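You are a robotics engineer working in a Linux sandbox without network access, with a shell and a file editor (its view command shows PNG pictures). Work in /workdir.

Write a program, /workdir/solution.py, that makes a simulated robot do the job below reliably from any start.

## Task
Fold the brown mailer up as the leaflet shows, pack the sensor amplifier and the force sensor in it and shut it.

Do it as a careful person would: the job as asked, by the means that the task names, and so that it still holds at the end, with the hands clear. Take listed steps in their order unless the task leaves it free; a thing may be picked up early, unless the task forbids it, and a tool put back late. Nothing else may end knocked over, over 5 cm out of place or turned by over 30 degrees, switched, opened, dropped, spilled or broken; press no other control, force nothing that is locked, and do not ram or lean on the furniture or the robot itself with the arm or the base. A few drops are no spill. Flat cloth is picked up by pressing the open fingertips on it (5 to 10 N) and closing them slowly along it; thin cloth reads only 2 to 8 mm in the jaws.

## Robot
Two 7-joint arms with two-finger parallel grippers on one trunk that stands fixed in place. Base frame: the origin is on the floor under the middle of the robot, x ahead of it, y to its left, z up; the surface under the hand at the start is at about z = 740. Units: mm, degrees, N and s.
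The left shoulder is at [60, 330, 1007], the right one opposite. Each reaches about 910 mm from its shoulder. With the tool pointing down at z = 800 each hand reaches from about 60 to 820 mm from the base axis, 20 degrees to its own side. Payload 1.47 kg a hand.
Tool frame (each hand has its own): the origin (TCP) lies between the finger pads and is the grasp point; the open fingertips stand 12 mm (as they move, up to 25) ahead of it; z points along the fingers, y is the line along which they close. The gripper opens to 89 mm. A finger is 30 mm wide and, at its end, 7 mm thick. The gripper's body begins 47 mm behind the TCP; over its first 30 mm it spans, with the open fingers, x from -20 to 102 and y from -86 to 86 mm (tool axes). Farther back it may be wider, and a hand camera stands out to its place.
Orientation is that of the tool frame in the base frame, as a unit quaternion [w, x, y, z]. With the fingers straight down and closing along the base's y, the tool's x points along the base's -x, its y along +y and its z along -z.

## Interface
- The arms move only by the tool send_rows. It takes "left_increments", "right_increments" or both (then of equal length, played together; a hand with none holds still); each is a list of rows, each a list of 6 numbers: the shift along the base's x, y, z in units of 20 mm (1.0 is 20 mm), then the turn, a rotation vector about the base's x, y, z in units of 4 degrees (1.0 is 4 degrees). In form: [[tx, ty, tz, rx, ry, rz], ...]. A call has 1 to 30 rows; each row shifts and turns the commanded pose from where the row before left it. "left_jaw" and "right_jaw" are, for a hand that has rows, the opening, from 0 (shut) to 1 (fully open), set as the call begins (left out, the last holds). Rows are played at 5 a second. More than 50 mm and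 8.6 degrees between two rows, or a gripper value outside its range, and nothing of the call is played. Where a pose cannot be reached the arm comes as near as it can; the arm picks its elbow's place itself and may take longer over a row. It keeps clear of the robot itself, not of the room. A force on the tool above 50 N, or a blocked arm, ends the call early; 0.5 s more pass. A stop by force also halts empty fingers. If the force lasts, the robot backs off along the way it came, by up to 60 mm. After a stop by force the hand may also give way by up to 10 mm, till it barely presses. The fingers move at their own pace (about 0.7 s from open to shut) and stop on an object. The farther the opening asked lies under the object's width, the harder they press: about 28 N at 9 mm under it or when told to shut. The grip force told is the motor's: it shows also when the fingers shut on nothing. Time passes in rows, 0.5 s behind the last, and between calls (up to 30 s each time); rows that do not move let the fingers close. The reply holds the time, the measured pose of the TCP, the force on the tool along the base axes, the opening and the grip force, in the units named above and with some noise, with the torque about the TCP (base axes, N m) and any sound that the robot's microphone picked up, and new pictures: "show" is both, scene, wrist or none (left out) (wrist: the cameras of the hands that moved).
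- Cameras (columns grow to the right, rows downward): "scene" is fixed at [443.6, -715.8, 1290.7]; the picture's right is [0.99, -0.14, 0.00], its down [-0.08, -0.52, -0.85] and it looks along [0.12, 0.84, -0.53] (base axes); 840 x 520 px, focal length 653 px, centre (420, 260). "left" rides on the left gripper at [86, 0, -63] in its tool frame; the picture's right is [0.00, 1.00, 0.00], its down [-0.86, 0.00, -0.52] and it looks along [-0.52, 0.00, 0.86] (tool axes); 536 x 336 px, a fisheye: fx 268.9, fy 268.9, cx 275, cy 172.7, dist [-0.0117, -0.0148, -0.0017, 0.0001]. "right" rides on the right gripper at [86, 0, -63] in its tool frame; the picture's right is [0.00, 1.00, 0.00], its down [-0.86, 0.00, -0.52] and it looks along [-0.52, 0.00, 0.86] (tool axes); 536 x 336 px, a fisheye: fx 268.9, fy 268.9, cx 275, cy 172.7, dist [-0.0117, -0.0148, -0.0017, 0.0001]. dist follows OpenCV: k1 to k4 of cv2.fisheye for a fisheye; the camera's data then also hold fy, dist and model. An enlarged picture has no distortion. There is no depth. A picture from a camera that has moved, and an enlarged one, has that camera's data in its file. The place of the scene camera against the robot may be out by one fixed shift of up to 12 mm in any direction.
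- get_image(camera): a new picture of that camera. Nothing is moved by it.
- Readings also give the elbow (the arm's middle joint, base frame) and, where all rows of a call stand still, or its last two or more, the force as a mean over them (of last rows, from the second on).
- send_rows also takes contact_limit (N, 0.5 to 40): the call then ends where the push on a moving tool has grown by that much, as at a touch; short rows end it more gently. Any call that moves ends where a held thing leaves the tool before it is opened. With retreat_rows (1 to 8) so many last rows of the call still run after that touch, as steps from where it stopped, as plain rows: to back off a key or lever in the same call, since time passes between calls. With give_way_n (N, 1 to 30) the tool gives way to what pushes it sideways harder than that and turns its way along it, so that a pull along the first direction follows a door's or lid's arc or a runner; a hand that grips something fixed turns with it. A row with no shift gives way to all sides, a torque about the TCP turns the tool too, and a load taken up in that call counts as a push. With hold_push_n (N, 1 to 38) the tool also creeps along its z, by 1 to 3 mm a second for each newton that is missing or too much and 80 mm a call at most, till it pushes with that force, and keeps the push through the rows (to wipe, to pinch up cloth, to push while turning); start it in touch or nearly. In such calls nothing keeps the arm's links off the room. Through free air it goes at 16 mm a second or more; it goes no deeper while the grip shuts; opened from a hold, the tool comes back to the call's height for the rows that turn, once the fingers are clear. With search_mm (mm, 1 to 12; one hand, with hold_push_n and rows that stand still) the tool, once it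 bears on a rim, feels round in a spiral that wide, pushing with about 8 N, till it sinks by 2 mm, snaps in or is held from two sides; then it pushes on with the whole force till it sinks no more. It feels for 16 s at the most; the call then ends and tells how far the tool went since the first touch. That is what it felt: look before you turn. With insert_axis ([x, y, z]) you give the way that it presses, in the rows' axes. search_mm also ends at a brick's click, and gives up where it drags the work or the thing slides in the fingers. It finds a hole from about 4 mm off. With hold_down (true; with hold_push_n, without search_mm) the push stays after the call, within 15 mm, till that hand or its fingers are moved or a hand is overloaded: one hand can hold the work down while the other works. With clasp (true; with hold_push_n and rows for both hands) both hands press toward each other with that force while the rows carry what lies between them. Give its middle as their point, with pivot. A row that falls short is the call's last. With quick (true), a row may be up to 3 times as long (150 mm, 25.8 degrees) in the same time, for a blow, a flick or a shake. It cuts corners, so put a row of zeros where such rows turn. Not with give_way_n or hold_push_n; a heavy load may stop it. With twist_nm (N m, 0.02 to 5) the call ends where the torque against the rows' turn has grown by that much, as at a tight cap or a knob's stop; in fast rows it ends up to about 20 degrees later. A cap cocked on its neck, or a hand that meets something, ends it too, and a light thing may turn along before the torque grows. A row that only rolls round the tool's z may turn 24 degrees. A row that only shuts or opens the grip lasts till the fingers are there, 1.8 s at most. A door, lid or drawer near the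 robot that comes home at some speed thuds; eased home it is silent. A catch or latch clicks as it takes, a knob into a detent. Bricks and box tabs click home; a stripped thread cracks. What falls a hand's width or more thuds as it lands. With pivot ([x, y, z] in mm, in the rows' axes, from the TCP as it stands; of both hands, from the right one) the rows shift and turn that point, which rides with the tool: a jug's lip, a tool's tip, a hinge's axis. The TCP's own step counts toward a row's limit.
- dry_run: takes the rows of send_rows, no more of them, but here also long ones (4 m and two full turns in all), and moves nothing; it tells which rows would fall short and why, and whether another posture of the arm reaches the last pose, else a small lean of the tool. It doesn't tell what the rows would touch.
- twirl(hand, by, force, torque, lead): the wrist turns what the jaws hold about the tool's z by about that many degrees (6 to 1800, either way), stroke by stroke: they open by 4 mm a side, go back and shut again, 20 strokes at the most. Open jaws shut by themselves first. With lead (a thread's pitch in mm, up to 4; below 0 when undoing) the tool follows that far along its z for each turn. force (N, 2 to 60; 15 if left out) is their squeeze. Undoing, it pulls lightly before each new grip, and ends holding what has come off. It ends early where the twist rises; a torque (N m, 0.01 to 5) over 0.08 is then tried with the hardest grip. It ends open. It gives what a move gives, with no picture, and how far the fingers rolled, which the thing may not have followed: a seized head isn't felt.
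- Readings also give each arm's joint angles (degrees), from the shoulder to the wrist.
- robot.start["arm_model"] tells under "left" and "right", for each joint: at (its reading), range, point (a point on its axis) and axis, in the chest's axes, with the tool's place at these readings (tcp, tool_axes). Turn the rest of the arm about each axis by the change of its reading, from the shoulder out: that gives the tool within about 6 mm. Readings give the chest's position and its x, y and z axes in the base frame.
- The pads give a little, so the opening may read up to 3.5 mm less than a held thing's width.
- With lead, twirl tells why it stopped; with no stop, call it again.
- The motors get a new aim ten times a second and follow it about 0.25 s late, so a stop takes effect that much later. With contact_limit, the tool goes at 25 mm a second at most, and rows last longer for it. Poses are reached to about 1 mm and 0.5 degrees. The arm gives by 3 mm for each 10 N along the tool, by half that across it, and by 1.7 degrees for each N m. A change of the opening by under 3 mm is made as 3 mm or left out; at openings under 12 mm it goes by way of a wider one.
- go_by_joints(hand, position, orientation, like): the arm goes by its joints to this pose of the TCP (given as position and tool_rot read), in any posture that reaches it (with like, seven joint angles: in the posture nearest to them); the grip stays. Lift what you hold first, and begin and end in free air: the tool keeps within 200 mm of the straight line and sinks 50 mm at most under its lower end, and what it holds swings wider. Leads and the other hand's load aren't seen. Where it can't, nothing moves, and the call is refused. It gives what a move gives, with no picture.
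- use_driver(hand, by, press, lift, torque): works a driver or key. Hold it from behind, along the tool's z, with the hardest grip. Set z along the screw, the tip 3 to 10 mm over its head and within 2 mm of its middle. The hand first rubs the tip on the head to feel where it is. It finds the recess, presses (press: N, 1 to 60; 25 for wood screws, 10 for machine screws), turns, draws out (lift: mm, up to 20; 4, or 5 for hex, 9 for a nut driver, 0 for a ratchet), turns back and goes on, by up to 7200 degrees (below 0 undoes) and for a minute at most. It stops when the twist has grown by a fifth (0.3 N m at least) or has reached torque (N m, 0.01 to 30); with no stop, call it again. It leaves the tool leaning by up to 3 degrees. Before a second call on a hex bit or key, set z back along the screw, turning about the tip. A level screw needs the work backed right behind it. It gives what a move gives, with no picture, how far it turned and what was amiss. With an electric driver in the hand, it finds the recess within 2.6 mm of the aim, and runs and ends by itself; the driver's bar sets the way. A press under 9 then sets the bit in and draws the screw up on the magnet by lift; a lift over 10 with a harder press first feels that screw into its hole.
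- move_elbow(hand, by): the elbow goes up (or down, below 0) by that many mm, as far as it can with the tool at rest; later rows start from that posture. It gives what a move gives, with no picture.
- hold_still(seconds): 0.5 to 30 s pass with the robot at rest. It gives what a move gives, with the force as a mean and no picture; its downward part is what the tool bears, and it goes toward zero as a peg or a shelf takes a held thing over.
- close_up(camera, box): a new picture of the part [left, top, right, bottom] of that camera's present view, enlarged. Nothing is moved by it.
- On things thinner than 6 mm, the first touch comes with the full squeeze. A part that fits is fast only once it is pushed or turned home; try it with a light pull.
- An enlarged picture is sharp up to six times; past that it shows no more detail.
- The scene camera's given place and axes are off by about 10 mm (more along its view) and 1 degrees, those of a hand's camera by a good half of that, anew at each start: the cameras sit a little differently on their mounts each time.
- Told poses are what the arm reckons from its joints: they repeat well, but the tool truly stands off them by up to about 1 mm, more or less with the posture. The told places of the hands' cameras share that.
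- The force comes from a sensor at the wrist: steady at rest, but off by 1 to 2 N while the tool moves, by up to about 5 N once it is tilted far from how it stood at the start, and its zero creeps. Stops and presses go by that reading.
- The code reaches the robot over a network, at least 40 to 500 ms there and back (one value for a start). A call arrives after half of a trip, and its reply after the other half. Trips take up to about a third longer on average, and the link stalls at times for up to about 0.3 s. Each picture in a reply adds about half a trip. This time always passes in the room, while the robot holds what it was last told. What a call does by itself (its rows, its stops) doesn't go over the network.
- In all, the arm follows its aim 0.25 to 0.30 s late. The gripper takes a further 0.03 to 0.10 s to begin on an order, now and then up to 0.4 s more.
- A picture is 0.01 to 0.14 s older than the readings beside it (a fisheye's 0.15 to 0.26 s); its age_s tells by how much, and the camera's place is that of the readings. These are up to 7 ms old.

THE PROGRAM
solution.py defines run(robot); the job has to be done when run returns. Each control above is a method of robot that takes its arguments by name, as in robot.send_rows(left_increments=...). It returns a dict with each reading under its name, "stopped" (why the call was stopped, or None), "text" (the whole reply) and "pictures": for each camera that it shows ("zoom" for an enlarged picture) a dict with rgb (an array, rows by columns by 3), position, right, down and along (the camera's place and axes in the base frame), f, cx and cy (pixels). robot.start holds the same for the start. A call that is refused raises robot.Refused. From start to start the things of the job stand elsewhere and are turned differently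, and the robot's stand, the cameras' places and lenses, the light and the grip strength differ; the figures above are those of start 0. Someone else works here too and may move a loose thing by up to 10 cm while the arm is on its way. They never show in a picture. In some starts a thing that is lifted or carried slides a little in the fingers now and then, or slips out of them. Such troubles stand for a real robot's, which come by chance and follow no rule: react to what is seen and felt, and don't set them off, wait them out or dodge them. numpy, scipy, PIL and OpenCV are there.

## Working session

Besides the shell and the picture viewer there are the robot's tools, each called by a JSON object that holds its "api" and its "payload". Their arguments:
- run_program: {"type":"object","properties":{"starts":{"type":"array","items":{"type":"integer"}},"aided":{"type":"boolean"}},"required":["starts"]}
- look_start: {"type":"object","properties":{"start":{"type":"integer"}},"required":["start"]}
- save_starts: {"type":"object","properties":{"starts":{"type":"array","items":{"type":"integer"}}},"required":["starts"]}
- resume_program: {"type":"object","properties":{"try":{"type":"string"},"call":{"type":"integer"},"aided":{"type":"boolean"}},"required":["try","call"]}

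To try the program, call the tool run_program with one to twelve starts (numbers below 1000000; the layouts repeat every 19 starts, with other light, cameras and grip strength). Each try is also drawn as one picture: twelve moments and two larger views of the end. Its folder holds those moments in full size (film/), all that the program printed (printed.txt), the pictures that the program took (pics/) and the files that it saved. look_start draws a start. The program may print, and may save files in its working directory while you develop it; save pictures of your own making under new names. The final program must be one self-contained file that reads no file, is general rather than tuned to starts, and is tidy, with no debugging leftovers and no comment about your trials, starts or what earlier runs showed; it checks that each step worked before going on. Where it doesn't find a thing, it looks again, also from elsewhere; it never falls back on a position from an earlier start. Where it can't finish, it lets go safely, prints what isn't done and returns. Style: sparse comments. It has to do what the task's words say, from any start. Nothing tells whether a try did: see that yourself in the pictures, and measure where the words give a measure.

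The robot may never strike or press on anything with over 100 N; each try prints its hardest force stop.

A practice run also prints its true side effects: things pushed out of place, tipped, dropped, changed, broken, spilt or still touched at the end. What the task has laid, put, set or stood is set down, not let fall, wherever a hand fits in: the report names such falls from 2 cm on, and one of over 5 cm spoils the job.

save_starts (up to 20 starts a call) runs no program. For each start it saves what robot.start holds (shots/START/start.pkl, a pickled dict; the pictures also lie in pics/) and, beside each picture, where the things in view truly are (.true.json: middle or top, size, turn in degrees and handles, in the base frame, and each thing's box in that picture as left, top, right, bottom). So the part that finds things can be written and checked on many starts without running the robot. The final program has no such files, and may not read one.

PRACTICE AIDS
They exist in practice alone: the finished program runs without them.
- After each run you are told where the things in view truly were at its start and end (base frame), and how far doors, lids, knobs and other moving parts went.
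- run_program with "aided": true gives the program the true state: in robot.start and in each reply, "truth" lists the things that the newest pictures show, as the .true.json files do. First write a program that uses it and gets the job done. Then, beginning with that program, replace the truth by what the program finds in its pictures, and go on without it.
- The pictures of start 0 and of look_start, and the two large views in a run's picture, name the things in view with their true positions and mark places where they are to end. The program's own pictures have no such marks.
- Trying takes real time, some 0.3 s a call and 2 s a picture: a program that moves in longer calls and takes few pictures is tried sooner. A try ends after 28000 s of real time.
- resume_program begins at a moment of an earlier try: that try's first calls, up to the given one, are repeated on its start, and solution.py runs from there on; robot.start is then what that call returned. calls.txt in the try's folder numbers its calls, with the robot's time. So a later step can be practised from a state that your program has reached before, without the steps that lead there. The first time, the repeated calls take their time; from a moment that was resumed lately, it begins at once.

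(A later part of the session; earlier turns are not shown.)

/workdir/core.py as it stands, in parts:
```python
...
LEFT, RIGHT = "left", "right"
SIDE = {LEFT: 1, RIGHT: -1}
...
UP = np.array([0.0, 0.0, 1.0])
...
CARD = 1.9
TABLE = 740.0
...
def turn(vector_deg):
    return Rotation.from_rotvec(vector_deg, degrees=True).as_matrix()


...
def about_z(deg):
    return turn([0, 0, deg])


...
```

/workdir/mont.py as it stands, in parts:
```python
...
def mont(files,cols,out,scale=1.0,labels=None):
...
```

{"api": "run_program", "payload": {"starts": [2,8,9,17], "aided": true}}

```text
start 2: the program ran to its end; ended at 28 s after 19 calls; force stops 0; side effects: none; picture: runs/041_start2/film.png
truly, at the start (base frame, mm): brown mailer middle [588.0, -48.0, 741.0], turned -128.0 degrees; sensor amplifier middle [712.0, 263.0, 748.0], turned 139.0 degrees; brown mailer inside top [592.0, -51.0, 742.0], turned -128.0 degrees; force sensor middle [705.0, -188.0, 751.0], turned 71.0 degrees; brown mailer right back ear middle [585.0, -171.0, 741.0], turned to 0.0 degrees (shut 90.0, open 0.0); brown mailer right lid wing middle [648.0, -214.0, 741.0], turned to 0.0 degrees (shut 90.0, open 0.0); brown mailer right inner wall middle [482.0, -183.0, 741.0], turned to -0.0 degrees (shut 90.0, open 0.0); brown mailer right wall top middle [501.0, -159.0, 741.0], turned to -0.0 degrees (shut 90.0, open 0.0); red bridge middle [628.0, 430.0, 745.0], turned -75.0 degrees; brown mailer right outer wall middle [520.0, -135.0, 741.0], turned to 0.0 degrees (shut 90.0, open 0.0); brown mailer left front ear middle [592.0, 74.0, 741.0], turned to -0.0 degrees (shut 90.0, open 0.0); end cap middle [723.0, 400.0, 747.0], turned -90.0 degrees; brown mailer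 left inner wall middle [695.0, 87.0, 741.0], turned to -0.0 degrees (shut 90.0, open 0.0); brown mailer back wall middle [647.0, -95.0, 741.0], turned to -0.0 degrees (shut 90.0, open 0.0); brown mailer lid middle [705.0, -140.0, 741.0], turned to -0.0 degrees (shut 90.0, open 0.0); brown mailer left wall top middle [676.0, 63.0, 741.0], turned to -0.0 degrees (shut 90.0, open 0.0)
truly, at the end (base frame, mm): brown mailer middle [588.0, -48.0, 741.0], turned -128.0 degrees; sensor amplifier middle [712.0, 263.0, 748.0], turned 139.0 degrees; brown mailer inside top [592.0, -51.0, 742.0], turned -128.0 degrees; force sensor middle [705.0, -188.0, 751.0], turned 71.0 degrees; brown mailer lid middle [705.0, -140.0, 741.0], turned to -0.0 degrees (shut 90.0, open 0.0); brown mailer right lid wing middle [648.0, -214.0, 741.0], turned to 0.0 degrees (shut 90.0, open 0.0); brown mailer tuck flap middle [761.0, -184.0, 741.0], turned to 0.0 degrees (shut 90.0, open 0.0); brown mailer back wall middle [647.0, -95.0, 741.0], turned to -0.0 degrees (shut 90.0, open 0.0); brown mailer right back ear middle [585.0, -171.0, 741.0], turned to 0.0 degrees (shut 90.0, open 0.0); end cap middle [723.0, 400.0, 747.0], turned -90.0 degrees; brown mailer left lid wing middle [764.0, -67.0, 741.0], turned to 0.0 degrees (shut 90.0, open 0.0); brown mailer left back ear middle [707.0, -16.0, 741.0], turned to 0.0 degrees (shut 90.0, open 0.0); brown mailer left inner wall middle [695.0, 87.0, 741.0], turned to -0.0 degrees (shut 90.0, open 0.0); brown mailer right outer wall middle [520.0, -135.0, 741.0], turned to 0.0 degrees (shut 90.0, open 0.0); red bridge middle [628.0, 430.0, 745.0], turned -75.0 degrees; end cap middle [723.0, 455.0, 747.0], turned -90.0 degrees
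truly, parts that move: brown mailer right back ear turns from 90 (shut) to 0 (open) degrees: 0 at the start, 0 to 0 on the way, 0 at the end; brown mailer right lid wing turns from 90 (shut) to 0 (open) degrees: 0 at the start, 0 to 0 on the way, 0 at the end; brown mailer right inner wall turns from 90 (shut) to 0 (open) degrees: -0 at the start, -0 to -0 on the way, -0 at the end; brown mailer right wall top turns from 90 (shut) to 0 (open) degrees: -0 at the start, -0 to -0 on the way, -0 at the end; brown mailer right outer wall turns from 90 (shut) to 0 (open) degrees: 0 at the start, 0 to 0 on the way, 0 at the end; brown mailer left front ear turns from 90 (shut) to 0 (open) degrees: -0 at the start, -0 to -0 on the way, -0 at the end; brown mailer left inner wall turns from 90 (shut) to 0 (open) degrees: -0 at the start, -0 to -0 on the way, -0 at the end; brown mailer back wall turns from 90 (shut) to 0 (open) degrees: -0 at the start, -0 to -0 on the way, -0 at the end
view L [-159.1  102.1  304.3] F[0.1 0.1 0. ] w89 R [  44.2 -157.2  303.2] F[-0.3  0.3 -0.8] w89 gap 999 slack 69 near 452
 |  | d [ 0. -0. -0.] 
 |  | d [0. 0. 0.] 
view L [-84.3  60.2 176.8] F[ 0.1 -0.1  0. ] w89 R [  77.2 -144.4  176.3] F[ 0.1  0.2 -0.5] w89 gap 71 slack 85 near 559
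 |  | d [0. 0. 0.] 
 |  | d [0. 0. 0.] 
view L [-70.8  60.7 142.3] F[ 0.2 -0.1  0.4] w89 R [  80.2 -130.1  141.8] F[-0.1  0.2 -0.4] w89 gap 76 slack 124 near 560
 |  | d [0. 0. 0.] 
 |  | d [0. 0. 0.] 
view L [-67.3  73.5 177. ] F[ 0.2 -0.2  0.3] w89 R [  94.3 -130.6  177. ] F[ 0.   0.6 -0.5] w89 gap 71 slack 98 near 570
 |  | d [0. 0. 0.] 
 |  | d [0. 0. 0.] 
view L [-102.   315.5  111. ] F[ 0.  -0.2  0. ] w89 R [  61.4 -270.8  176.9] F[-0.6  0.  -0.2] w89 gap 71 slack 99 near 469
 |  | d [-0.2  0.  -0. ] 
view L [-102.   315.   111.5] F[ 0.1 -0.2  0. ] w89 R [169.8 -42.6 113.8] F[-0.1  0.1 -0.1] w89 gap 999 slack 121 near 491
 |  | d [0.1 0.  0. ]

start 8: the program ran to its end; ended at 27 s after 19 calls; force stops 0; side effects: none; picture: runs/041_start8/film.png
truly, at the start (base frame, mm): brown mailer middle [438.0, -110.0, 741.0], turned -69.0 degrees; sensor amplifier middle [503.0, 167.0, 748.0], turned -162.0 degrees; brown mailer inside top [441.0, -109.0, 742.0], turned -69.0 degrees; force sensor middle [617.0, -254.0, 749.0], turned -75.0 degrees; brown mailer right inner wall middle [499.0, -271.0, 741.0], turned to -0.0 degrees (shut 90.0, open 0.0); brown mailer right wall top middle [488.0, -242.0, 741.0], turned to -0.0 degrees (shut 90.0, open 0.0); brown mailer right front ear middle [404.0, -228.0, 741.0], turned to -0.0 degrees (shut 90.0, open 0.0); brown mailer right outer wall middle [477.0, -213.0, 741.0], turned to -0.0 degrees (shut 90.0, open 0.0); brown mailer left inner wall middle [376.0, 51.0, 741.0], turned to -0.0 degrees (shut 90.0, open 0.0); brown mailer left wall top middle [387.0, 22.0, 741.0], turned to -0.0 degrees (shut 90.0, open 0.0); brown mailer left outer wall middle [398.0, -7.0, 741.0], turned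 to -0.0 degrees (shut 90.0, open 0.0); brown mailer right back ear middle [541.0, -176.0, 741.0], turned to 0.0 degrees (shut 90.0, open 0.0); brown mailer left back ear middle [471.0, 8.0, 741.0], turned to 0.0 degrees (shut 90.0, open 0.0); brown mailer left front ear middle [334.0, -44.0, 741.0], turned to -0.0 degrees (shut 90.0, open 0.0); brown mailer left lid wing middle [544.0, 31.0, 741.0], turned to 0.0 degrees (shut 90.0, open 0.0); brown mailer front wall middle [368.0, -137.0, 741.0], turned to 0.0 degrees (shut 90.0, open 0.0)
truly, at the end (base frame, mm): brown mailer middle [438.0, -110.0, 741.0], turned -69.0 degrees; sensor amplifier middle [503.0, 167.0, 748.0], turned -162.0 degrees; brown mailer inside top [441.0, -109.0, 742.0], turned -69.0 degrees; force sensor middle [617.0, -254.0, 749.0], turned -75.0 degrees; brown mailer right back ear middle [541.0, -176.0, 741.0], turned to 0.0 degrees (shut 90.0, open 0.0); brown mailer right inner wall middle [499.0, -271.0, 741.0], turned to -0.0 degrees (shut 90.0, open 0.0); brown mailer right lid wing middle [610.0, -144.0, 741.0], turned to 0.0 degrees (shut 90.0, open 0.0); brown mailer right wall top middle [488.0, -242.0, 741.0], turned to -0.0 degrees (shut 90.0, open 0.0); brown mailer right outer wall middle [477.0, -213.0, 741.0], turned to -0.0 degrees (shut 90.0, open 0.0); brown mailer left lid wing middle [544.0, 31.0, 741.0], turned to 0.0 degrees (shut 90.0, open 0.0); end cap middle [573.0, 300.0, 747.0], turned -90.0 degrees; brown mailer left back ear middle [471.0, 8.0, 741.0], turned to 0.0 degrees (shut 90.0, open 0.0); red bridge middle [478.0, 330.0, 745.0], turned -75.0 degrees; brown mailer left inner wall middle [376.0, 51.0, 741.0], turned to -0.0 degrees (shut 90.0, open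 0.0); brown mailer left wall top middle [387.0, 22.0, 741.0], turned to -0.0 degrees (shut 90.0, open 0.0); brown mailer back wall middle [508.0, -83.0, 741.0], turned to -0.0 degrees (shut 90.0, open 0.0)
truly, parts that move: brown mailer right inner wall turns from 90 (shut) to 0 (open) degrees: -0 at the start, -0 to -0 on the way, -0 at the end; brown mailer right wall top turns from 90 (shut) to 0 (open) degrees: -0 at the start, -0 to -0 on the way, -0 at the end; brown mailer right front ear turns from 90 (shut) to 0 (open) degrees: -0 at the start, -0 to -0 on the way, -0 at the end; brown mailer right outer wall turns from 90 (shut) to 0 (open) degrees: -0 at the start, -0 to -0 on the way, -0 at the end; brown mailer left inner wall turns from 90 (shut) to 0 (open) degrees: -0 at the start, -0 to -0 on the way, -0 at the end; brown mailer left wall top turns from 90 (shut) to 0 (open) degrees: -0 at the start, -0 to -0 on the way, -0 at the end; brown mailer left outer wall turns from 90 (shut) to 0 (open) degrees: -0 at the start, -0 to -0 on the way, -0 at the end; brown mailer right back ear turns from 90 (shut) to 0 (open) degrees: 0 at the start, 0 to 0 on the way, 0 at the end
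view L [167.  192.9 303.8] F[0. 0. 0.] w89 R [  50.2 -115.7  303.9] F[ 0.2 -0.1  0.2] w89 gap 999 slack 69 near 453
 |  | d [-0.4 -0.2  0.1] 
 |  | d [0. 0. 0.] 
view L [ 85.5 125.1 176.8] F[ 0.3 -0.8  0.3] w89 R [  -7.4 -117.7  177. ] F[-0.3  0.1  0. ] w89 gap 71 slack 95 near 473
 |  | d [ 0.2  0.1 -0. ] 
 |  | d [0. 0. 0.] 
view L [ 92.5 113.4 141.4] F[-0.5 -0.7  0.7] w89 R [   6.  -113.6  141.7] F[0.4 0.2 0.1] w89 gap 76 slack 188 near 474
 |  | d [-0.1 -0.1  0. ] 
 |  | d [0. 0. 0.] 
view L [106.2 117.7 176.2] F[ 0.5 -0.2 -0.2] w89 R [  13.6 -124.9  176.1] F[-0.3 -0.1 -0.2] w89 gap 71 slack 161 near 484
 |  | d [0. 0. 0.] 
 |  | d [0. 0. 0.] 
view L [150.9 238.9 112.3] F[-0.4 -0.5  1. ] w89 R [ -38.9 -188.   176.5] F[0.  0.  0.1] w89 gap 71 slack 161 near 427
 |  | d [ 0.2  0.  -0. ] 
view L [150.7 239.1 112.1] F[ 0.1 -0.7  0.8] w89 R [ 107.5 -194.4  112.4] F[ 0.1 -0.3  0.3] w89 gap 999 slack 220 near 487
 |  | d [-0.3 -0.   0. ]

start 9: the program ran to its end; ended at 34 s after 19 calls; force stops 0; side effects: none; picture: runs/041_start9/film.png
truly, at the start (base frame, mm): brown mailer middle [535.0, -211.0, 741.0], turned -105.0 degrees; sensor amplifier middle [718.0, 46.0, 748.0], turned 23.0 degrees; brown mailer inside top [539.0, -213.0, 742.0], turned -105.0 degrees; force sensor middle [734.0, -313.0, 751.0], turned -38.0 degrees; holder base middle [578.0, 450.0, 806.0], turned -90.0 degrees; brown mailer right front ear middle [439.0, -287.0, 741.0], turned to 0.0 degrees (shut 90.0, open 0.0); brown mailer right wall top middle [498.0, -348.0, 741.0], turned to -0.0 degrees (shut 90.0, open 0.0); brown mailer right inner wall middle [490.0, -377.0, 741.0], turned to -0.0 degrees (shut 90.0, open 0.0); brown mailer right outer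 wall middle [506.0, -318.0, 741.0], turned to 0.0 degrees (shut 90.0, open 0.0); brown mailer front wall middle [463.0, -192.0, 741.0], turned to 0.0 degrees (shut 90.0, open 0.0); brown mailer right back ear middle [580.0, -326.0, 741.0], turned to 0.0 degrees (shut 90.0, open 0.0); brown mailer back wall middle [608.0, -231.0, 741.0], turned to 0.0 degrees (shut 90.0, open 0.0); end cap middle [623.0, 305.0, 747.0], turned -90.0 degrees; holder leaflet middle [837.0, 450.0, 873.0], turned -90.0 degrees; brown mailer right lid wing middle [654.0, -342.0, 741.0], turned to 0.0 degrees (shut 90.0, open 0.0); red bridge middle [528.0, 280.0, 745.0], turned -75.0 degrees
truly, at the end (base frame, mm): brown mailer middle [535.0, -211.0, 741.0], turned -105.0 degrees; sensor amplifier middle [718.0, 46.0, 748.0], turned 23.0 degrees; brown mailer inside top [539.0, -213.0, 742.0], turned -105.0 degrees; force sensor middle [734.0, -313.0, 751.0], turned -38.0 degrees; brown mailer tuck flap middle [747.0, -270.0, 741.0], turned to -0.0 degrees (shut 90.0, open 0.0); brown mailer right lid wing middle [654.0, -342.0, 741.0], turned to 0.0 degrees (shut 90.0, open 0.0); brown mailer lid middle [679.0, -251.0, 741.0], turned to -0.0 degrees (shut 90.0, open 0.0); brown mailer back wall middle [608.0, -231.0, 741.0], turned to 0.0 degrees (shut 90.0, open 0.0); brown mailer right back ear middle [580.0, -326.0, 741.0], turned to 0.0 degrees (shut 90.0, open 0.0); brown mailer left lid wing middle [704.0, -161.0, 741.0], turned to 0.0 degrees (shut 90.0, open 0.0); brown mailer left inner wall middle [581.0, -46.0, 741.0], turned to -0.0 degrees (shut 90.0, open 0.0); brown mailer left wall top middle [573.0, -75.0, 741.0], turned to -0.0 degrees (shut 90.0, open 0.0); brown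 mailer left back ear middle [632.0, -136.0, 741.0], turned to 0.0 degrees (shut 90.0, open 0.0); brown mailer left outer wall middle [564.0, -105.0, 741.0], turned to -0.0 degrees (shut 90.0, open 0.0); mailer leaflet middle [901.0, -101.0, 873.0], turned -90.0 degrees; brown mailer right outer wall middle [506.0, -318.0, 741.0], turned to 0.0 degrees (shut 90.0, open 0.0)
truly, parts that move: brown mailer right front ear turns from 90 (shut) to 0 (open) degrees: 0 at the start, 0 to 0 on the way, 0 at the end; brown mailer right wall top turns from 90 (shut) to 0 (open) degrees: -0 at the start, -0 to -0 on the way, -0 at the end; brown mailer right inner wall turns from 90 (shut) to 0 (open) degrees: -0 at the start, -0 to -0 on the way, -0 at the end; brown mailer right outer wall turns from 90 (shut) to 0 (open) degrees: 0 at the start, 0 to 0 on the way, 0 at the end; brown mailer front wall turns from 90 (shut) to 0 (open) degrees: 0 at the start, 0 to 0 on the way, 0 at the end; brown mailer right back ear turns from 90 (shut) to 0 (open) degrees: 0 at the start, 0 to 0 on the way, 0 at the end; brown mailer back wall turns from 90 (shut) to 0 (open) degrees: 0 at the start, 0 to 0 on the way, 0 at the end; brown mailer right lid wing turns from 90 (shut) to 0 (open) degrees: 0 at the start, 0 to 0 on the way, 0 at the end
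view L [-98.7 326.8 304.3] F[ 0.4 -0.1  0.1] w89 R [-12.2   8.8 302.9] F[ 0.5 -0.2  0.6] w89 gap 999 slack 69 near 452
 |  | d [ 0.2 -0.1 -0.1] 
 |  | d [0. 0. 0.] 
view L [-32.6 209.9 177.7] F[-0.1  0.2  0.1] w89 R [ 35.4 -39.8 177. ] F[-0.4 -0.3  0.3] w89 gap 71 slack 78 near 559
 |  | d [-0.  0. -0.] 
 |  | d [0. 0. 0.] 
view L [-20.2 205.1 141.9] F[-0.2  0.  -0.4] w89 R [ 43.9 -29.3 142.2] F[-0.5 -0.4 -0.9] w89 gap 76 slack 100 near 560
 |  | d [0. 0. 0.] 
 |  | d [0. 0. 0.] 
view L [-12.  216.5 176.3] F[-0.3  0.2 -0.2] w89 R [ 56.3 -35.  177.1] F[0.1 0.  0.2] w89 gap 71 slack 74 near 571
 |  | d [0. 0. 0.] 
 |  | d [0. 0. 0.] 
view L [ 99.7 293.1 111.2] F[-0.3  0.3  0. ] w89 R [ -41.1 -102.8  176.9] F[ 0.  -0.4  0. ] w89 gap 72 slack 61 near 469
 |  | d [0.2 0.1 0. ] 
view L [ 99.4 293.2 111.2] F[-0.2  0.4 -0.2] w89 R [208.9 -48.5 114.9] F[-0.7 -0.2 -0.4] w89 gap 999 slack 110 near 496
 |  | d [-0.2 -0.2 -0. ]

start 17: the program ran to its end; ended at 40 s after 19 calls; force stops 0; side effects: none; picture: runs/041_start17/film.png
truly, at the start (base frame, mm): brown mailer middle [517.0, 63.0, 741.0], turned -96.0 degrees; sensor amplifier middle [739.0, 337.0, 748.0], turned -39.0 degrees; brown mailer inside top [521.0, 63.0, 742.0], turned -96.0 degrees; force sensor middle [666.0, -116.0, 749.0], turned 62.0 degrees; brown mailer right wall top middle [503.0, -78.0, 741.0], turned to -0.0 degrees (shut 90.0, open 0.0); brown mailer right inner wall middle [500.0, -108.0, 741.0], turned to -0.0 degrees (shut 90.0, open 0.0); brown mailer right front ear middle [435.0, -28.0, 741.0], turned to -0.0 degrees (shut 90.0, open 0.0); brown mailer right outer wall middle [506.0, -46.0, 741.0], turned to -0.0 degrees (shut 90.0, open 0.0); brown mailer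 right back ear middle [580.0, -42.0, 741.0], turned to 0.0 degrees (shut 90.0, open 0.0); brown mailer front wall middle [443.0, 70.0, 741.0], turned to 0.0 degrees (shut 90.0, open 0.0); brown mailer back wall middle [592.0, 56.0, 741.0], turned to -0.0 degrees (shut 90.0, open 0.0); brown mailer right lid wing middle [657.0, -45.0, 741.0], turned to 0.0 degrees (shut 90.0, open 0.0); brown mailer lid middle [665.0, 48.0, 741.0], turned to -0.0 degrees (shut 90.0, open 0.0); brown mailer left front ear middle [454.0, 168.0, 741.0], turned to -0.0 degrees (shut 90.0, open 0.0); brown mailer left outer wall middle [528.0, 173.0, 741.0], turned to -0.0 degrees (shut 90.0, open 0.0); brown mailer left back ear middle [600.0, 154.0, 741.0], turned to 0.0 degrees (shut 90.0, open 0.0)
truly, at the end (base frame, mm): brown mailer middle [517.0, 63.0, 741.0], turned -96.0 degrees; sensor amplifier middle [739.0, 337.0, 748.0], turned -39.0 degrees; brown mailer inside top [521.0, 63.0, 742.0], turned -96.0 degrees; force sensor middle [666.0, -116.0, 749.0], turned 62.0 degrees; brown mailer right lid wing middle [657.0, -45.0, 741.0], turned to 0.0 degrees (shut 90.0, open 0.0); brown mailer right back ear middle [580.0, -42.0, 741.0], turned to 0.0 degrees (shut 90.0, open 0.0); end cap middle [673.0, 450.0, 747.0], turned -90.0 degrees; brown mailer right inner wall middle [500.0, -108.0, 741.0], turned to -0.0 degrees (shut 90.0, open 0.0); brown mailer right wall top middle [503.0, -78.0, 741.0], turned to -0.0 degrees (shut 90.0, open 0.0); brown mailer right outer wall middle [506.0, -46.0, 741.0], turned to -0.0 degrees (shut 90.0, open 0.0); brown mailer lid middle [665.0, 48.0, 741.0], turned to -0.0 degrees (shut 90.0, open 0.0); end cap middle [673.0, 505.0, 747.0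], turned -90.0 degrees; brown mailer tuck flap middle [736.0, 42.0, 741.0], turned to -0.0 degrees (shut 90.0, open 0.0); brown mailer back wall middle [592.0, 56.0, 741.0], turned to -0.0 degrees (shut 90.0, open 0.0); brown mailer left lid wing middle [675.0, 142.0, 741.0], turned to 0.0 degrees (shut 90.0, open 0.0); red bridge middle [578.0, 480.0, 745.0], turned -75.0 degrees
truly, parts that move: brown mailer right wall top turns from 90 (shut) to 0 (open) degrees: -0 at the start, -0 to -0 on the way, -0 at the end; brown mailer right inner wall turns from 90 (shut) to 0 (open) degrees: -0 at the start, -0 to -0 on the way, -0 at the end; brown mailer right front ear turns from 90 (shut) to 0 (open) degrees: -0 at the start, -0 to -0 on the way, -0 at the end; brown mailer right outer wall turns from 90 (shut) to 0 (open) degrees: -0 at the start, -0 to -0 on the way, -0 at the end; brown mailer right back ear turns from 90 (shut) to 0 (open) degrees: 0 at the start, 0 to 0 on the way, 0 at the end; brown mailer front wall turns from 90 (shut) to 0 (open) degrees: 0 at the start, 0 to 0 on the way, 0 at the end; brown mailer back wall turns from 90 (shut) to 0 (open) degrees: -0 at the start, -0 to -0 on the way, -0 at the end; brown mailer right lid wing turns from 90 (shut) to 0 (open) degrees: 0 at the start, 0 to 0 on the way, 0 at the end
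view L [  3.   67.2 303.8] F[-0.1  0.4  0. ] w89 R [  36.4 -260.4  303.8] F[-0.1 -0.   0.2] w89 gap 999 slack 69 near 452
 |  | d [0. 0. 0.] 
 |  | d [0. 0. 0.] 
view L [ 26.2 129.3 177.2] F[0.1 0.1 0.4] w89 R [  52.8 -130.8  177.2] F[-0.2  0.2  0.1] w89 gap 71 slack 90 near 556
 |  | d [ 0.  -0.2 -0. ] 
 |  | d [0. 0. 0.] 
view L [ 37.8 121.5 141.9] F[-0.2  0.1  0. ] w89 R [  62.2 -119.9  141. ] F[ 1.4 -2.1 -1.7] w89 gap 77 slack 135 near 558
 |  | d [0.  0.2 0. ] 
 |  | d [0. 0. 0.] 
view L [ 48.  130.1 177.5] F[-0.1 -0.1  0.1] w89 R [  73.9 -128.1  176.7] F[ 0.2 -0.3 -0.3] w89 gap 71 slack 110 near 568
 |  | d [0. 0. 0.] 
 |  | d [0. 0. 0.] 
view L [184.6 294.6 112.2] F[-0.1  0.1  0.1] w89 R [ -10.1 -366.1  176.5] F[-0.3  0.2 -0.4] w89 gap 71 slack 105 near 469
 |  | d [-0.2 -0.3 -0.2] 
view L [184.  295.5 112.4] F[-0.1 -0.   0.1] w89 R [ 158.7 -164.3  112.8] F[0.4 0.3 0.1] w89 gap 999 slack 136 near 486
 |  | d [0.3 0.4 0.2]
```

```bash
cd /workdir && cat mont.py; ls runs/041_start2/ runs/041_start2/pics; python3 - <<'E'
import glob
from mont import *
f=[x for x in sorted(glob.glob('runs/041_start2/pics/*.png')) if '/000_' not in x]
mont(f,3,'v/a.png',0.9,[x.split('/')[-1][:-4] for x in f])
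E
```

```text
import cv2,sys,numpy as np
def mont(files,cols,out,scale=1.0,labels=None):
    ims=[cv2.imread(f) if isinstance(f,str) else f for f in files]
    ims=[cv2.resize(i,None,fx=scale,fy=scale,interpolation=cv2.INTER_AREA) for i in ims]
    h=max(i.shape[0] for i in ims);w=max(i.shape[1] for i in ims)
    rows=(len(ims)+cols-1)//cols
    M=np.zeros((rows*h,cols*w,3),np.uint8)
    for k,i in enumerate(ims):
        r,c=divmod(k,cols)
        M[r*h:r*h+i.shape[0],c*w:c*w+i.shape[1]]=i
        if labels: cv2.putText(M,str(labels[k]),(c*w+5,r*h+20),0,0.7,(0,255,255),2)
    cv2.imwrite(out,M)
runs/041_start2/:
calls.txt
film
film.png
pics
printed.txt
solution.py
truth.json

runs/041_start2/pics:
000_left.json
000_left.png
000_right.json
000_right.png
000_scene.json
000_scene.png
005_left.json
005_left.png
006_right.json
006_right.png
009_left.json
009_left.png
010_right.json
010_right.png
012_left.json
012_left.png
013_right.json
013_right.png
016_left.json
016_left.png
017_right.json
017_right.png
021_left.json
021_left.png
023_right.json
023_right.png
```

View /workdir/v/a.png

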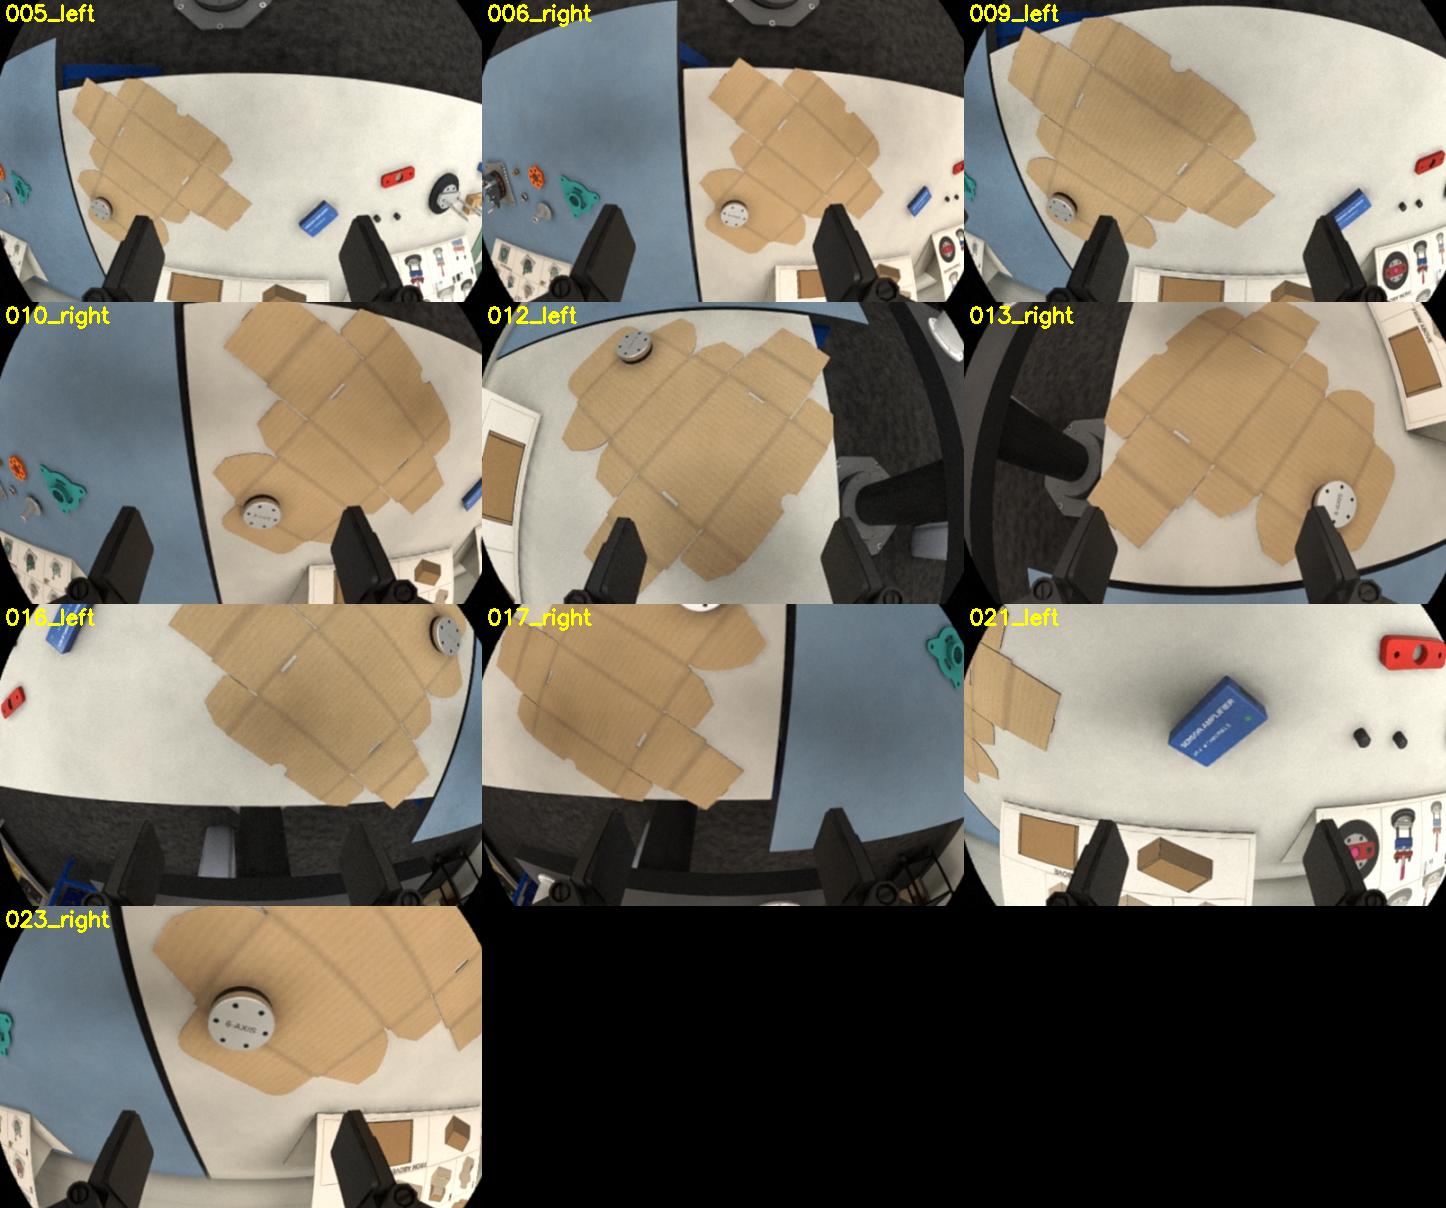

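```bash
cd /workdir
python3 - <<'E'
import json,glob
for f in sorted(glob.glob('shots/*/pics/000_left.json'))[:8]:
    j=json.load(open(f));print(j['f'],j['fy'],j['cx'],j['cy'],j['dist'])
import pickle
s=pickle.load(open('shots/2/start.pkl','rb'));print({k:(v if k!='rgb' else v.shape) for k,v in s['pictures']['left'].items()})
E
cat runs/041_start2/calls.txt | head -30; python3 -c "
import json;T=json.load(open('runs/041_start2/truth.json'))
for k in ['brown mailer','brown mailer front wall','brown mailer left inner wall','sensor amplifier','force sensor','brown mailer inside']: print(T[k])"
```

```text
268.9 268.9 275.0 172.7 [-0.0117, -0.0148, -0.0017, 0.0001]
268.9 268.9 275.0 172.7 [-0.0117, -0.0148, -0.0017, 0.0001]
268.9 268.9 275.0 172.7 [-0.0117, -0.0148, -0.0017, 0.0001]
268.9 268.9 275.0 172.7 [-0.0117, -0.0148, -0.0017, 0.0001]
268.9 268.9 275.0 172.7 [-0.0117, -0.0148, -0.0017, 0.0001]
268.9 268.9 275.0 172.7 [-0.0117, -0.0148, -0.0017, 0.0001]
268.9 268.9 275.0 172.7 [-0.0117, -0.0148, -0.0017, 0.0001]
268.9 268.9 275.0 172.7 [-0.0117, -0.0148, -0.0017, 0.0001]
{'position': array([ 487.9,  264.5, 1041.5]), 'right': array([-2.3e-03,  1.0e+00, -7.0e-04]), 'down': array([0.8537, 0.0023, 0.521 ]), 'along': array([ 5.210e-01,  5.000e-04, -8.537e-01]), 'f': 268.9, 'cx': 275.0, 'cy': 172.7, 'fy': 268.9, 'dist': array([-0.0117, -0.0148, -0.0017,  0.0001]), 'model': 'fisheye', 'age_s': 0.178, 'rgb': (336, 536, 3)}
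1 2.8 s go_by_joints
2 5.6 s go_by_joints
3 8.6 s send_rows
4 8.7 s get_image
5 8.9 s get_image
6 10.6 s send_rows
7 10.7 s get_image
8 10.9 s get_image
9 14.1 s send_rows
10 14.2 s get_image
11 14.4 s get_image
12 17.6 s send_rows
13 17.7 s get_image
14 17.9 s get_image
15 23.5 s send_rows
16 25.9 s send_rows
17 26.0 s get_image
18 28.1 s send_rows
19 28.3 s get_image
{'name': 'brown mailer', 'centre': [588.0, -48.0, 741.0], 'size': [161.0, 92.0, 2.0], 'yaw': -128.0, 'tilt': 0, 'foot_top_z': [740.0, 742.0]}
{'name': 'brown mailer front wall', 'centre': [530.0, -2.0, 741.0], 'moves': 'turns', 'axis': [0.62, 0.79, 0.0], 'pivot': [552.0, -20.0, 741.0], 'now': -0.0, 'shut_open': [90.0, 0.0]}
{'name': 'brown mailer left inner wall', 'centre': [695.0, 87.0, 741.0], 'handles': [[708.0, 103.0, 741.0]], 'moves': 'turns', 'axis': [0.79, -0.62, 0.0], 'pivot': [677.0, 65.0, 741.0], 'now': -0.0, 'shut_open': [90.0, 0.0]}
{'name': 'sensor amplifier', 'centre': [712.0, 263.0, 748.0], 'size': [70.0, 42.0, 17.0], 'yaw': 139.0, 'tilt': 0, 'foot_top_z': [740.0, 757.0]}
{'name': 'force sensor', 'centre': [705.0, -188.0, 751.0], 'size': [50.0, 50.0, 18.0], 'yaw': 71.0, 'tilt': 0, 'foot_top_z': [742.0, 760.0]}
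{'name': 'brown mailer inside', 'top': [592.0, -51.0, 742.0], 'size': [122.0, 66.0], 'yaw': -128.0}
```

```bash
cd /workdir && cat > see.py <<'E'


def symmetric(half):
    return half + [(u, -v) for u, v in half[::-1]]


def strip(u0, u1, v0, v1):
    return [(u0, v0), (u1, v0), (u1, v1), (u0, v1)]


def blank_panels():
    """Each panel's parent, a point and the direction of its hinge, and its outline in the flat blank."""
    ear = [(48.2, 78.3), (48.2, 116.2), (51.4, 120), (85.8, 120), (100.8, 95), (101.8, 78.3)]
    wing = [(106.3, 72.4), (107, 80), (109.5, 89), (114.5, 97.3), (120.7, 105), (130.6, 113), (143, 121), (170.7, 121), (188, 72.4)]
    panels = {
        "base": (None, (0, 0), (0, 0), strip(-46, 46.2, -80.6, 80.6)),
        "front": ("base", (-46, 0), (0, 1), symmetric([(-92.3, 0), (-95.5, 7.8), (-103.3, 11), (-103.3, 78.3), (-46, 78.3)])[:-1]),
        "back": ("base", (46.2, 0), (0, -1), strip(46.2, 104.2, -78.3, 78.3)),
        "lid": ("back", (104.2, 0), (0, -1), strip(104.2, 194, -72.4, 72.4)),
        "tuck": ("lid", (194, 0), (0, -1), symmetric([(194, 68.3), (224, 68.3), (239, 61), (246, 45)])),
    }
    for hand, side in SIDE.items():
        for name, parent, hinge, outline in (
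            ("front ear", "front", 78.3, [(-u, v) for u, v in ear]),
            ("back ear", "back", 78.3, ear),
            ("wing", "lid", 72.4, wing),
            ("outer", "base", 80.6, strip(-46.5, 46.5, 80.6, 138.8)),
            ("top", hand + " outer", 138.8, strip(-43.5, 43.5, 138.8, 143.6)),
            ("inner", hand + " top", 143.6, [(-43.3, 143.6), (43.3, 143.6), (40.5, 200.4), (-40.5, 200.4)]),
        ):
            panels[hand + " " + name] = parent, (0, side * hinge), (side, 0), [(u, side * v) for u, v in outline]
    return panels


def border(outline, spacing=4.0):
    """Points along a flat outline, with the outward direction at each."""
    corners = np.array([(u, v, 0.0) for u, v in outline])
    sense = np.sign(np.cross(corners, np.roll(corners, -1, 0))[:, 2].sum())
    points, outward = [], []
    for a, b in zip(corners, np.roll(corners, -1, 0)):
        length = np.linalg.norm(b - a)
        count = max(1, round(length / spacing))
        points += [a + (b - a) * (k + 0.5) / count for k in range(count)]
        outward += [sense * np.cross(b - a, UP) / length] * count
    return np.array(points), np.array(outward)


PANELS = blank_panels()
BORDERS = {name: border(panel[3]) for name, panel in PANELS.items()}


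def panel_frames(place, folds):
    """The rotation and shift that take each panel from the flat blank to where it is."""
    frames = {None: (about_z(place[2]), np.array([place[0], place[1], TABLE + CARD / 2]))}
    for name, (parent, point, axis, _) in PANELS.items():
        (rot, shift), point = frames[parent], np.array([*point, 0.0])
        own = rot @ turn(np.array([*axis, 0.0]) * folds[name]) if folds.get(name) else rot
        frames[name] = own, shift + rot @ point - own @ point
    return frames


def mailer_rim(place, folds):
    """Rows of (point, outward direction, offset to one face) along the edges of all panels."""
    frames, rows = panel_frames(place, folds), []
    for name, (points, outward) in BORDERS.items():
        rot, shift = frames[name]
        rows.append(np.stack([points @ rot.T + shift, outward @ rot.T, np.tile(rot[:, 2] * CARD / 2, (len(points), 1))], 1))
    return np.vstack(rows)


class View:
    """A hand camera's picture. mount corrects the camera's told place and axes."""

    def __init__(self, picture, mount):
        self.picture, self.mount = picture, mount
        self.axes = np.array([picture[key] for key in ("right", "down", "along")], float)
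        rgb = picture["rgb"].astype(np.float32)
        dimmest = np.where(rgb.max(2) < 250, rgb.min(2), 0)
        self.rgb = rgb / np.median(rgb[dimmest >= np.percentile(dimmest, 90)], axis=0)

    def project(self, points, mount=None):
        mount, picture = self.mount if mount is None else mount, self.picture
        x, y, z = np.moveaxis(((points - picture["position"]) @ self.axes.T - mount[3:6]) @ turn(mount[:3]), -1, 0)
        off = np.hypot(x, y) + 1e-9
        angle = np.minimum(np.arctan2(off, z), 1.4)
        scale = angle * np.polyval([*picture["dist"][::-1], 1], angle ** 2) / off * (1 + mount[6] / 100)
        return np.stack([picture["cx"] + picture["f"] * scale * x, picture["cy"] + picture["fy"] * scale * y], -1)

    def colours(self, pixels):
        """White-balanced colours; black outside the picture."""
        flat = pixels.reshape(-1, pixels.shape[-2], 2).astype(np.float32)
        return cv2.remap(self.rgb, flat, None, cv2.INTER_LINEAR).reshape(*pixels.shape[:-1], 3)


def brownness(rgb):
    return (rgb[..., 0] - rgb[..., 2]) / (rgb.sum(-1) + 0.1)


def is_card(rgb):
    return (brownness(rgb) > 0.09) & (rgb[..., 1] > 0.55 * rgb[..., 0]) & (rgb[..., 1] > rgb[..., 2]) & (rgb.sum(-1) > 0.4)


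def is_bare(rgb):
    return (np.abs(brownness(rgb)) < 0.07) & (rgb.min(-1) > 0.4)


def grid(x0, x1, y0, y1, cell, height):
    x, y = np.meshgrid(np.arange(x0, x1, cell), np.arange(y0, y1, cell), indexing="ij")
    return np.stack([x, y, np.full_like(x, TABLE + height, dtype=float)], -1)


def search_blank(views, cell=4.0, half=68):
    """The place at which the flat blank covers the most brown and leaves the least around it."""
    points = grid(200, 900, -550, 450, cell, CARD)
    colours = [view.colours(view.project(points)) for view in views]
    evidence = np.mean([is_card(rgb) * 1.0 - is_bare(rgb) for rgb in colours], 0).astype(np.float32)
    best = (-np.inf, None)
    for angle in range(-180, 180, 4):
        shape = np.zeros((2 * half + 1,) * 2, np.uint8)
        for *_, outline in PANELS.values():
            cv2.fillPoly(shape, [np.round((outline @ about_z(angle)[:2, :2].T)[:, ::-1] / cell + half).astype(np.int32)], 1)
        template = 2.0 * shape - cv2.dilate(shape, np.ones((11, 11), np.uint8))
        score = cv2.filter2D(evidence, -1, template.astype(np.float32), borderType=cv2.BORDER_CONSTANT) / np.abs(template).sum()
        at = np.unravel_index(score.argmax(), score.shape)
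        if score[at] > best[0]:
            best = score[at], np.array([*points[at][:2], angle])
    return best


def outline_matches(view, rim, faces, reach, inside=is_card):
    """Finds the picture's edges near the model's outline.

    Gives the rows of the rim that matched, which face of each shows, the edge's pixel and its normal there.
    """
    pixels = view.project(rim[:, 0])
    tangent = view.project(rim[:, 0] + np.cross(rim[:, 1], rim[:, 2])) - pixels
    normal = tangent[:, ::-1] * [1, -1] / (np.linalg.norm(tangent, axis=1, keepdims=True) + 1e-9)
    normal *= np.sign(((view.project(rim[:, 0] + rim[:, 1]) - pixels) * normal).sum(1, keepdims=True))
    face = np.sign(((view.project(rim[:, 0] + rim[:, 2]) - pixels) * normal).sum(1, keepdims=True))
    pixels = view.project(rim[:, 0] + face * rim[:, 2])
    covered = np.zeros(view.rgb.shape[:2], np.uint8)
    for part in np.split(pixels, faces):
        cv2.fillPoly(covered, [np.round(part * 8).astype(np.int32)], 1, shift=3)
    probes = pixels[:, None] + normal[:, None] * np.array([2.0, 3.5, 5.0])[:, None]
    free = cv2.remap(covered, probes.astype(np.float32), None, cv2.INTER_NEAREST, borderValue=1).max(1) == 0
    steps = np.arange(-reach - 3, reach + 3.1, 0.5)
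    rgb = view.colours(pixels[:, None] + normal[:, None] * steps[:, None])
    drop = -ndimage.gaussian_filter1d(rgb[..., 0] - rgb[..., 2], 2.0, axis=1, order=1)[:, 5:-5]
    drop *= inside(rgb[:, :-10]) & is_bare(rgb[:, 10:])
    at, rows = drop[:, 1:-1].argmax(1) + 1, np.arange(len(rim))
    before, peak, after = (drop[rows, at + k] for k in (-1, 0, 1))
    found = free & (peak > 0.008) & (peak >= before) & (peak >= after)
    offset = steps[at + 5] + 0.25 * (after - before) / (2 * peak - before - after + 1e-9)
    return rows[found], face[found], (pixels + normal * offset[:, None])[found], normal[found], free.sum()


FACES = np.cumsum([len(points) for points, _ in BORDERS.values()])[:-1]
E
cat > vt.py <<'E'
import json,glob,pickle,time
exec(open('core.py').read()+open('see.py').read())
np.set_printoptions(precision=2, suppress=True, linewidth=200)
from mont import mont
def load(f):
    j=json.load(open(f[:-4]+'.json'));j={k:(np.array(v) if isinstance(v,list) else v) for k,v in j.items()}
    j['rgb']=cv2.imread(f)[...,::-1].copy();j['hand']=f[:-4].split('_')[-1];j['name']=f.split('/')[-1][:-4];return j
def pics(run,skip0=True):
    return [load(f) for f in sorted(glob.glob(run+'/pics/*.png')) if ('/000_' not in f or not skip0) and f.endswith(('left.png','right.png'))]
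FIX={'front wall':(-46,0),'back wall':(46.2,0),'left outer wall':(0,80.6),'right outer wall':(0,-80.6),'lid':(104.2,0),'tuck flap':(194,0),'left wall top':(0,138.8),'right wall top':(0,-138.8),'left inner wall':(0,143.6),'right inner wall':(0,-143.6)}
def true_place(T):
    A=[(0,0)];B=[T['brown mailer']['centre'][:2]]
    for n,p in FIX.items():
        if 'brown mailer '+n in T: A.append(p);B.append(T['brown mailer '+n]['pivot'][:2])
    A=np.array(A,float);B=np.array(B,float);x=A-A.mean(0);y=B-B.mean(0)
    a=np.degrees(np.arctan2((x[:,0]*y[:,1]-x[:,1]*y[:,0]).sum(),(x*y).sum())) if len(A)>2 else (T['brown mailer']['yaw']+180)%180-90
    return np.r_[(B-A@about_z(a)[:2,:2].T).mean(0),a]
def draw(view,rim,m=None,k=2):
    im=cv2.resize(np.clip(view.rgb[...,::-1]*210,0,255).astype('u1'),None,fx=k,fy=k,interpolation=cv2.INTER_CUBIC)
    for p in view.project(rim[:,0]): cv2.circle(im,tuple(int(x) for x in (p+.5)*k),1,(255,0,0),-1)
    if m:
        for p in m[2]: cv2.circle(im,tuple(int(x) for x in (p+.5)*k),1,(0,0,255),-1)
    return im
E
cat > t2.py <<'E'
from vt import *
import sys
def calib(P,sig=(.7,.7,.7,6,6,6,1.0),quiet=False):
    mounts={h:np.zeros(7) for h in SIDE};V=[View(p,mounts[p['hand']]) for p in P]
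    t=time.time();s,place=search_blank(V[:2])
    for reach in (16,8,4,2,2):
        rim=mailer_rim(place,{});M=[outline_matches(v,rim,FACES,reach) for v in V]
        def res(x):
            rim=mailer_rim(x[:3],{});mm={LEFT:x[3:10],RIGHT:x[10:]}
            r=[((v.project(rim[i,0]+f*rim[i,2],mm[v.picture['hand']])-px)*n).sum(1) for v,(i,f,px,n,_) in zip(V,M)]
            return np.concatenate(r)
        def cost(x):
            r=res(x);c=reach/4
            return np.r_[np.sign(r)*c*np.sqrt(np.log1p((r/c)**2)),2*x[3:]/np.tile(sig,2)]
        x=least_squares(cost,np.r_[place,mounts[LEFT],mounts[RIGHT]],x_scale=1,diff_step=None,max_nfev=15).x
        place=x[:3];mounts[LEFT][:]=x[3:10];mounts[RIGHT][:]=x[10:]
    if not quiet: print('score %.2f'%s,'t %.1f'%(time.time()-t),'mad',np.median(abs(res(x))).round(2),[(len(m[0]),int(m[4])) for m in M]);print(mounts)
    return place,V,M
if __name__=='__main__':
  for s in (2,8,9,17):
    run='runs/041_start%d'%s;P=pics(run);T=json.load(open(run+'/truth.json'))
    place,V,M=calib(P[:8]);print(s,'err',place-true_place(T))
    if s==2: mont([draw(v,mailer_rim(place,{}),m) for v,m in list(zip(V,M))[2:6]],2,'v/a.png',0.8)
E
python3 t2.py
```

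```text
score 0.80 t 1.8 mad 0.34 [(296, 355), (322, 360), (306, 356), (318, 353), (267, 364), (302, 358), (204, 244), (236, 263)]
{'left': array([ 0.39,  0.24, -0.58, -3.17, -5.2 ,  3.93,  0.15]), 'right': array([ 0.08,  0.15, -0.01,  3.72,  1.59,  7.41,  0.12])}
2 err [1.27 0.05 0.2 ]
score 0.81 t 1.6 mad 0.3 [(341, 351), (336, 337), (286, 303), (297, 312), (327, 354), (346, 362), (290, 302), (295, 307)]
{'left': array([ 0.37, -0.02,  0.27,  3.94,  0.62, -9.88,  0.44]), 'right': array([  0.02,  -0.03,   0.31,  -7.72,   0.92, -16.02,  -0.18])}
8 err [-0.38  0.74 -0.07]
score 0.90 t 2.0 mad 0.37 [(333, 357), (336, 355), (294, 346), (287, 313), (241, 260), (219, 284), (281, 301), (282, 283)]
{'left': array([ 0.67,  0.7 , -1.32,  1.7 ,  2.99,  5.09, -0.89]), 'right': array([-0.02,  0.74, -0.62, -3.08,  3.86,  8.08,  0.01])}
9 err [ 1.22 -0.19  0.9 ]
score 0.85 t 1.9 mad 0.32 [(357, 357), (332, 357), (292, 306), (285, 315), (341, 358), (308, 345), (267, 302), (282, 300)]
{'left': array([-0.08, -0.34, -0.11, -0.94, -1.18,  2.79, -1.01]), 'right': array([-0.31, -0.4 , -0.29, -4.71,  2.42, -1.61, -0.68])}
17 err [ 1.2  -0.11  0.01]
```

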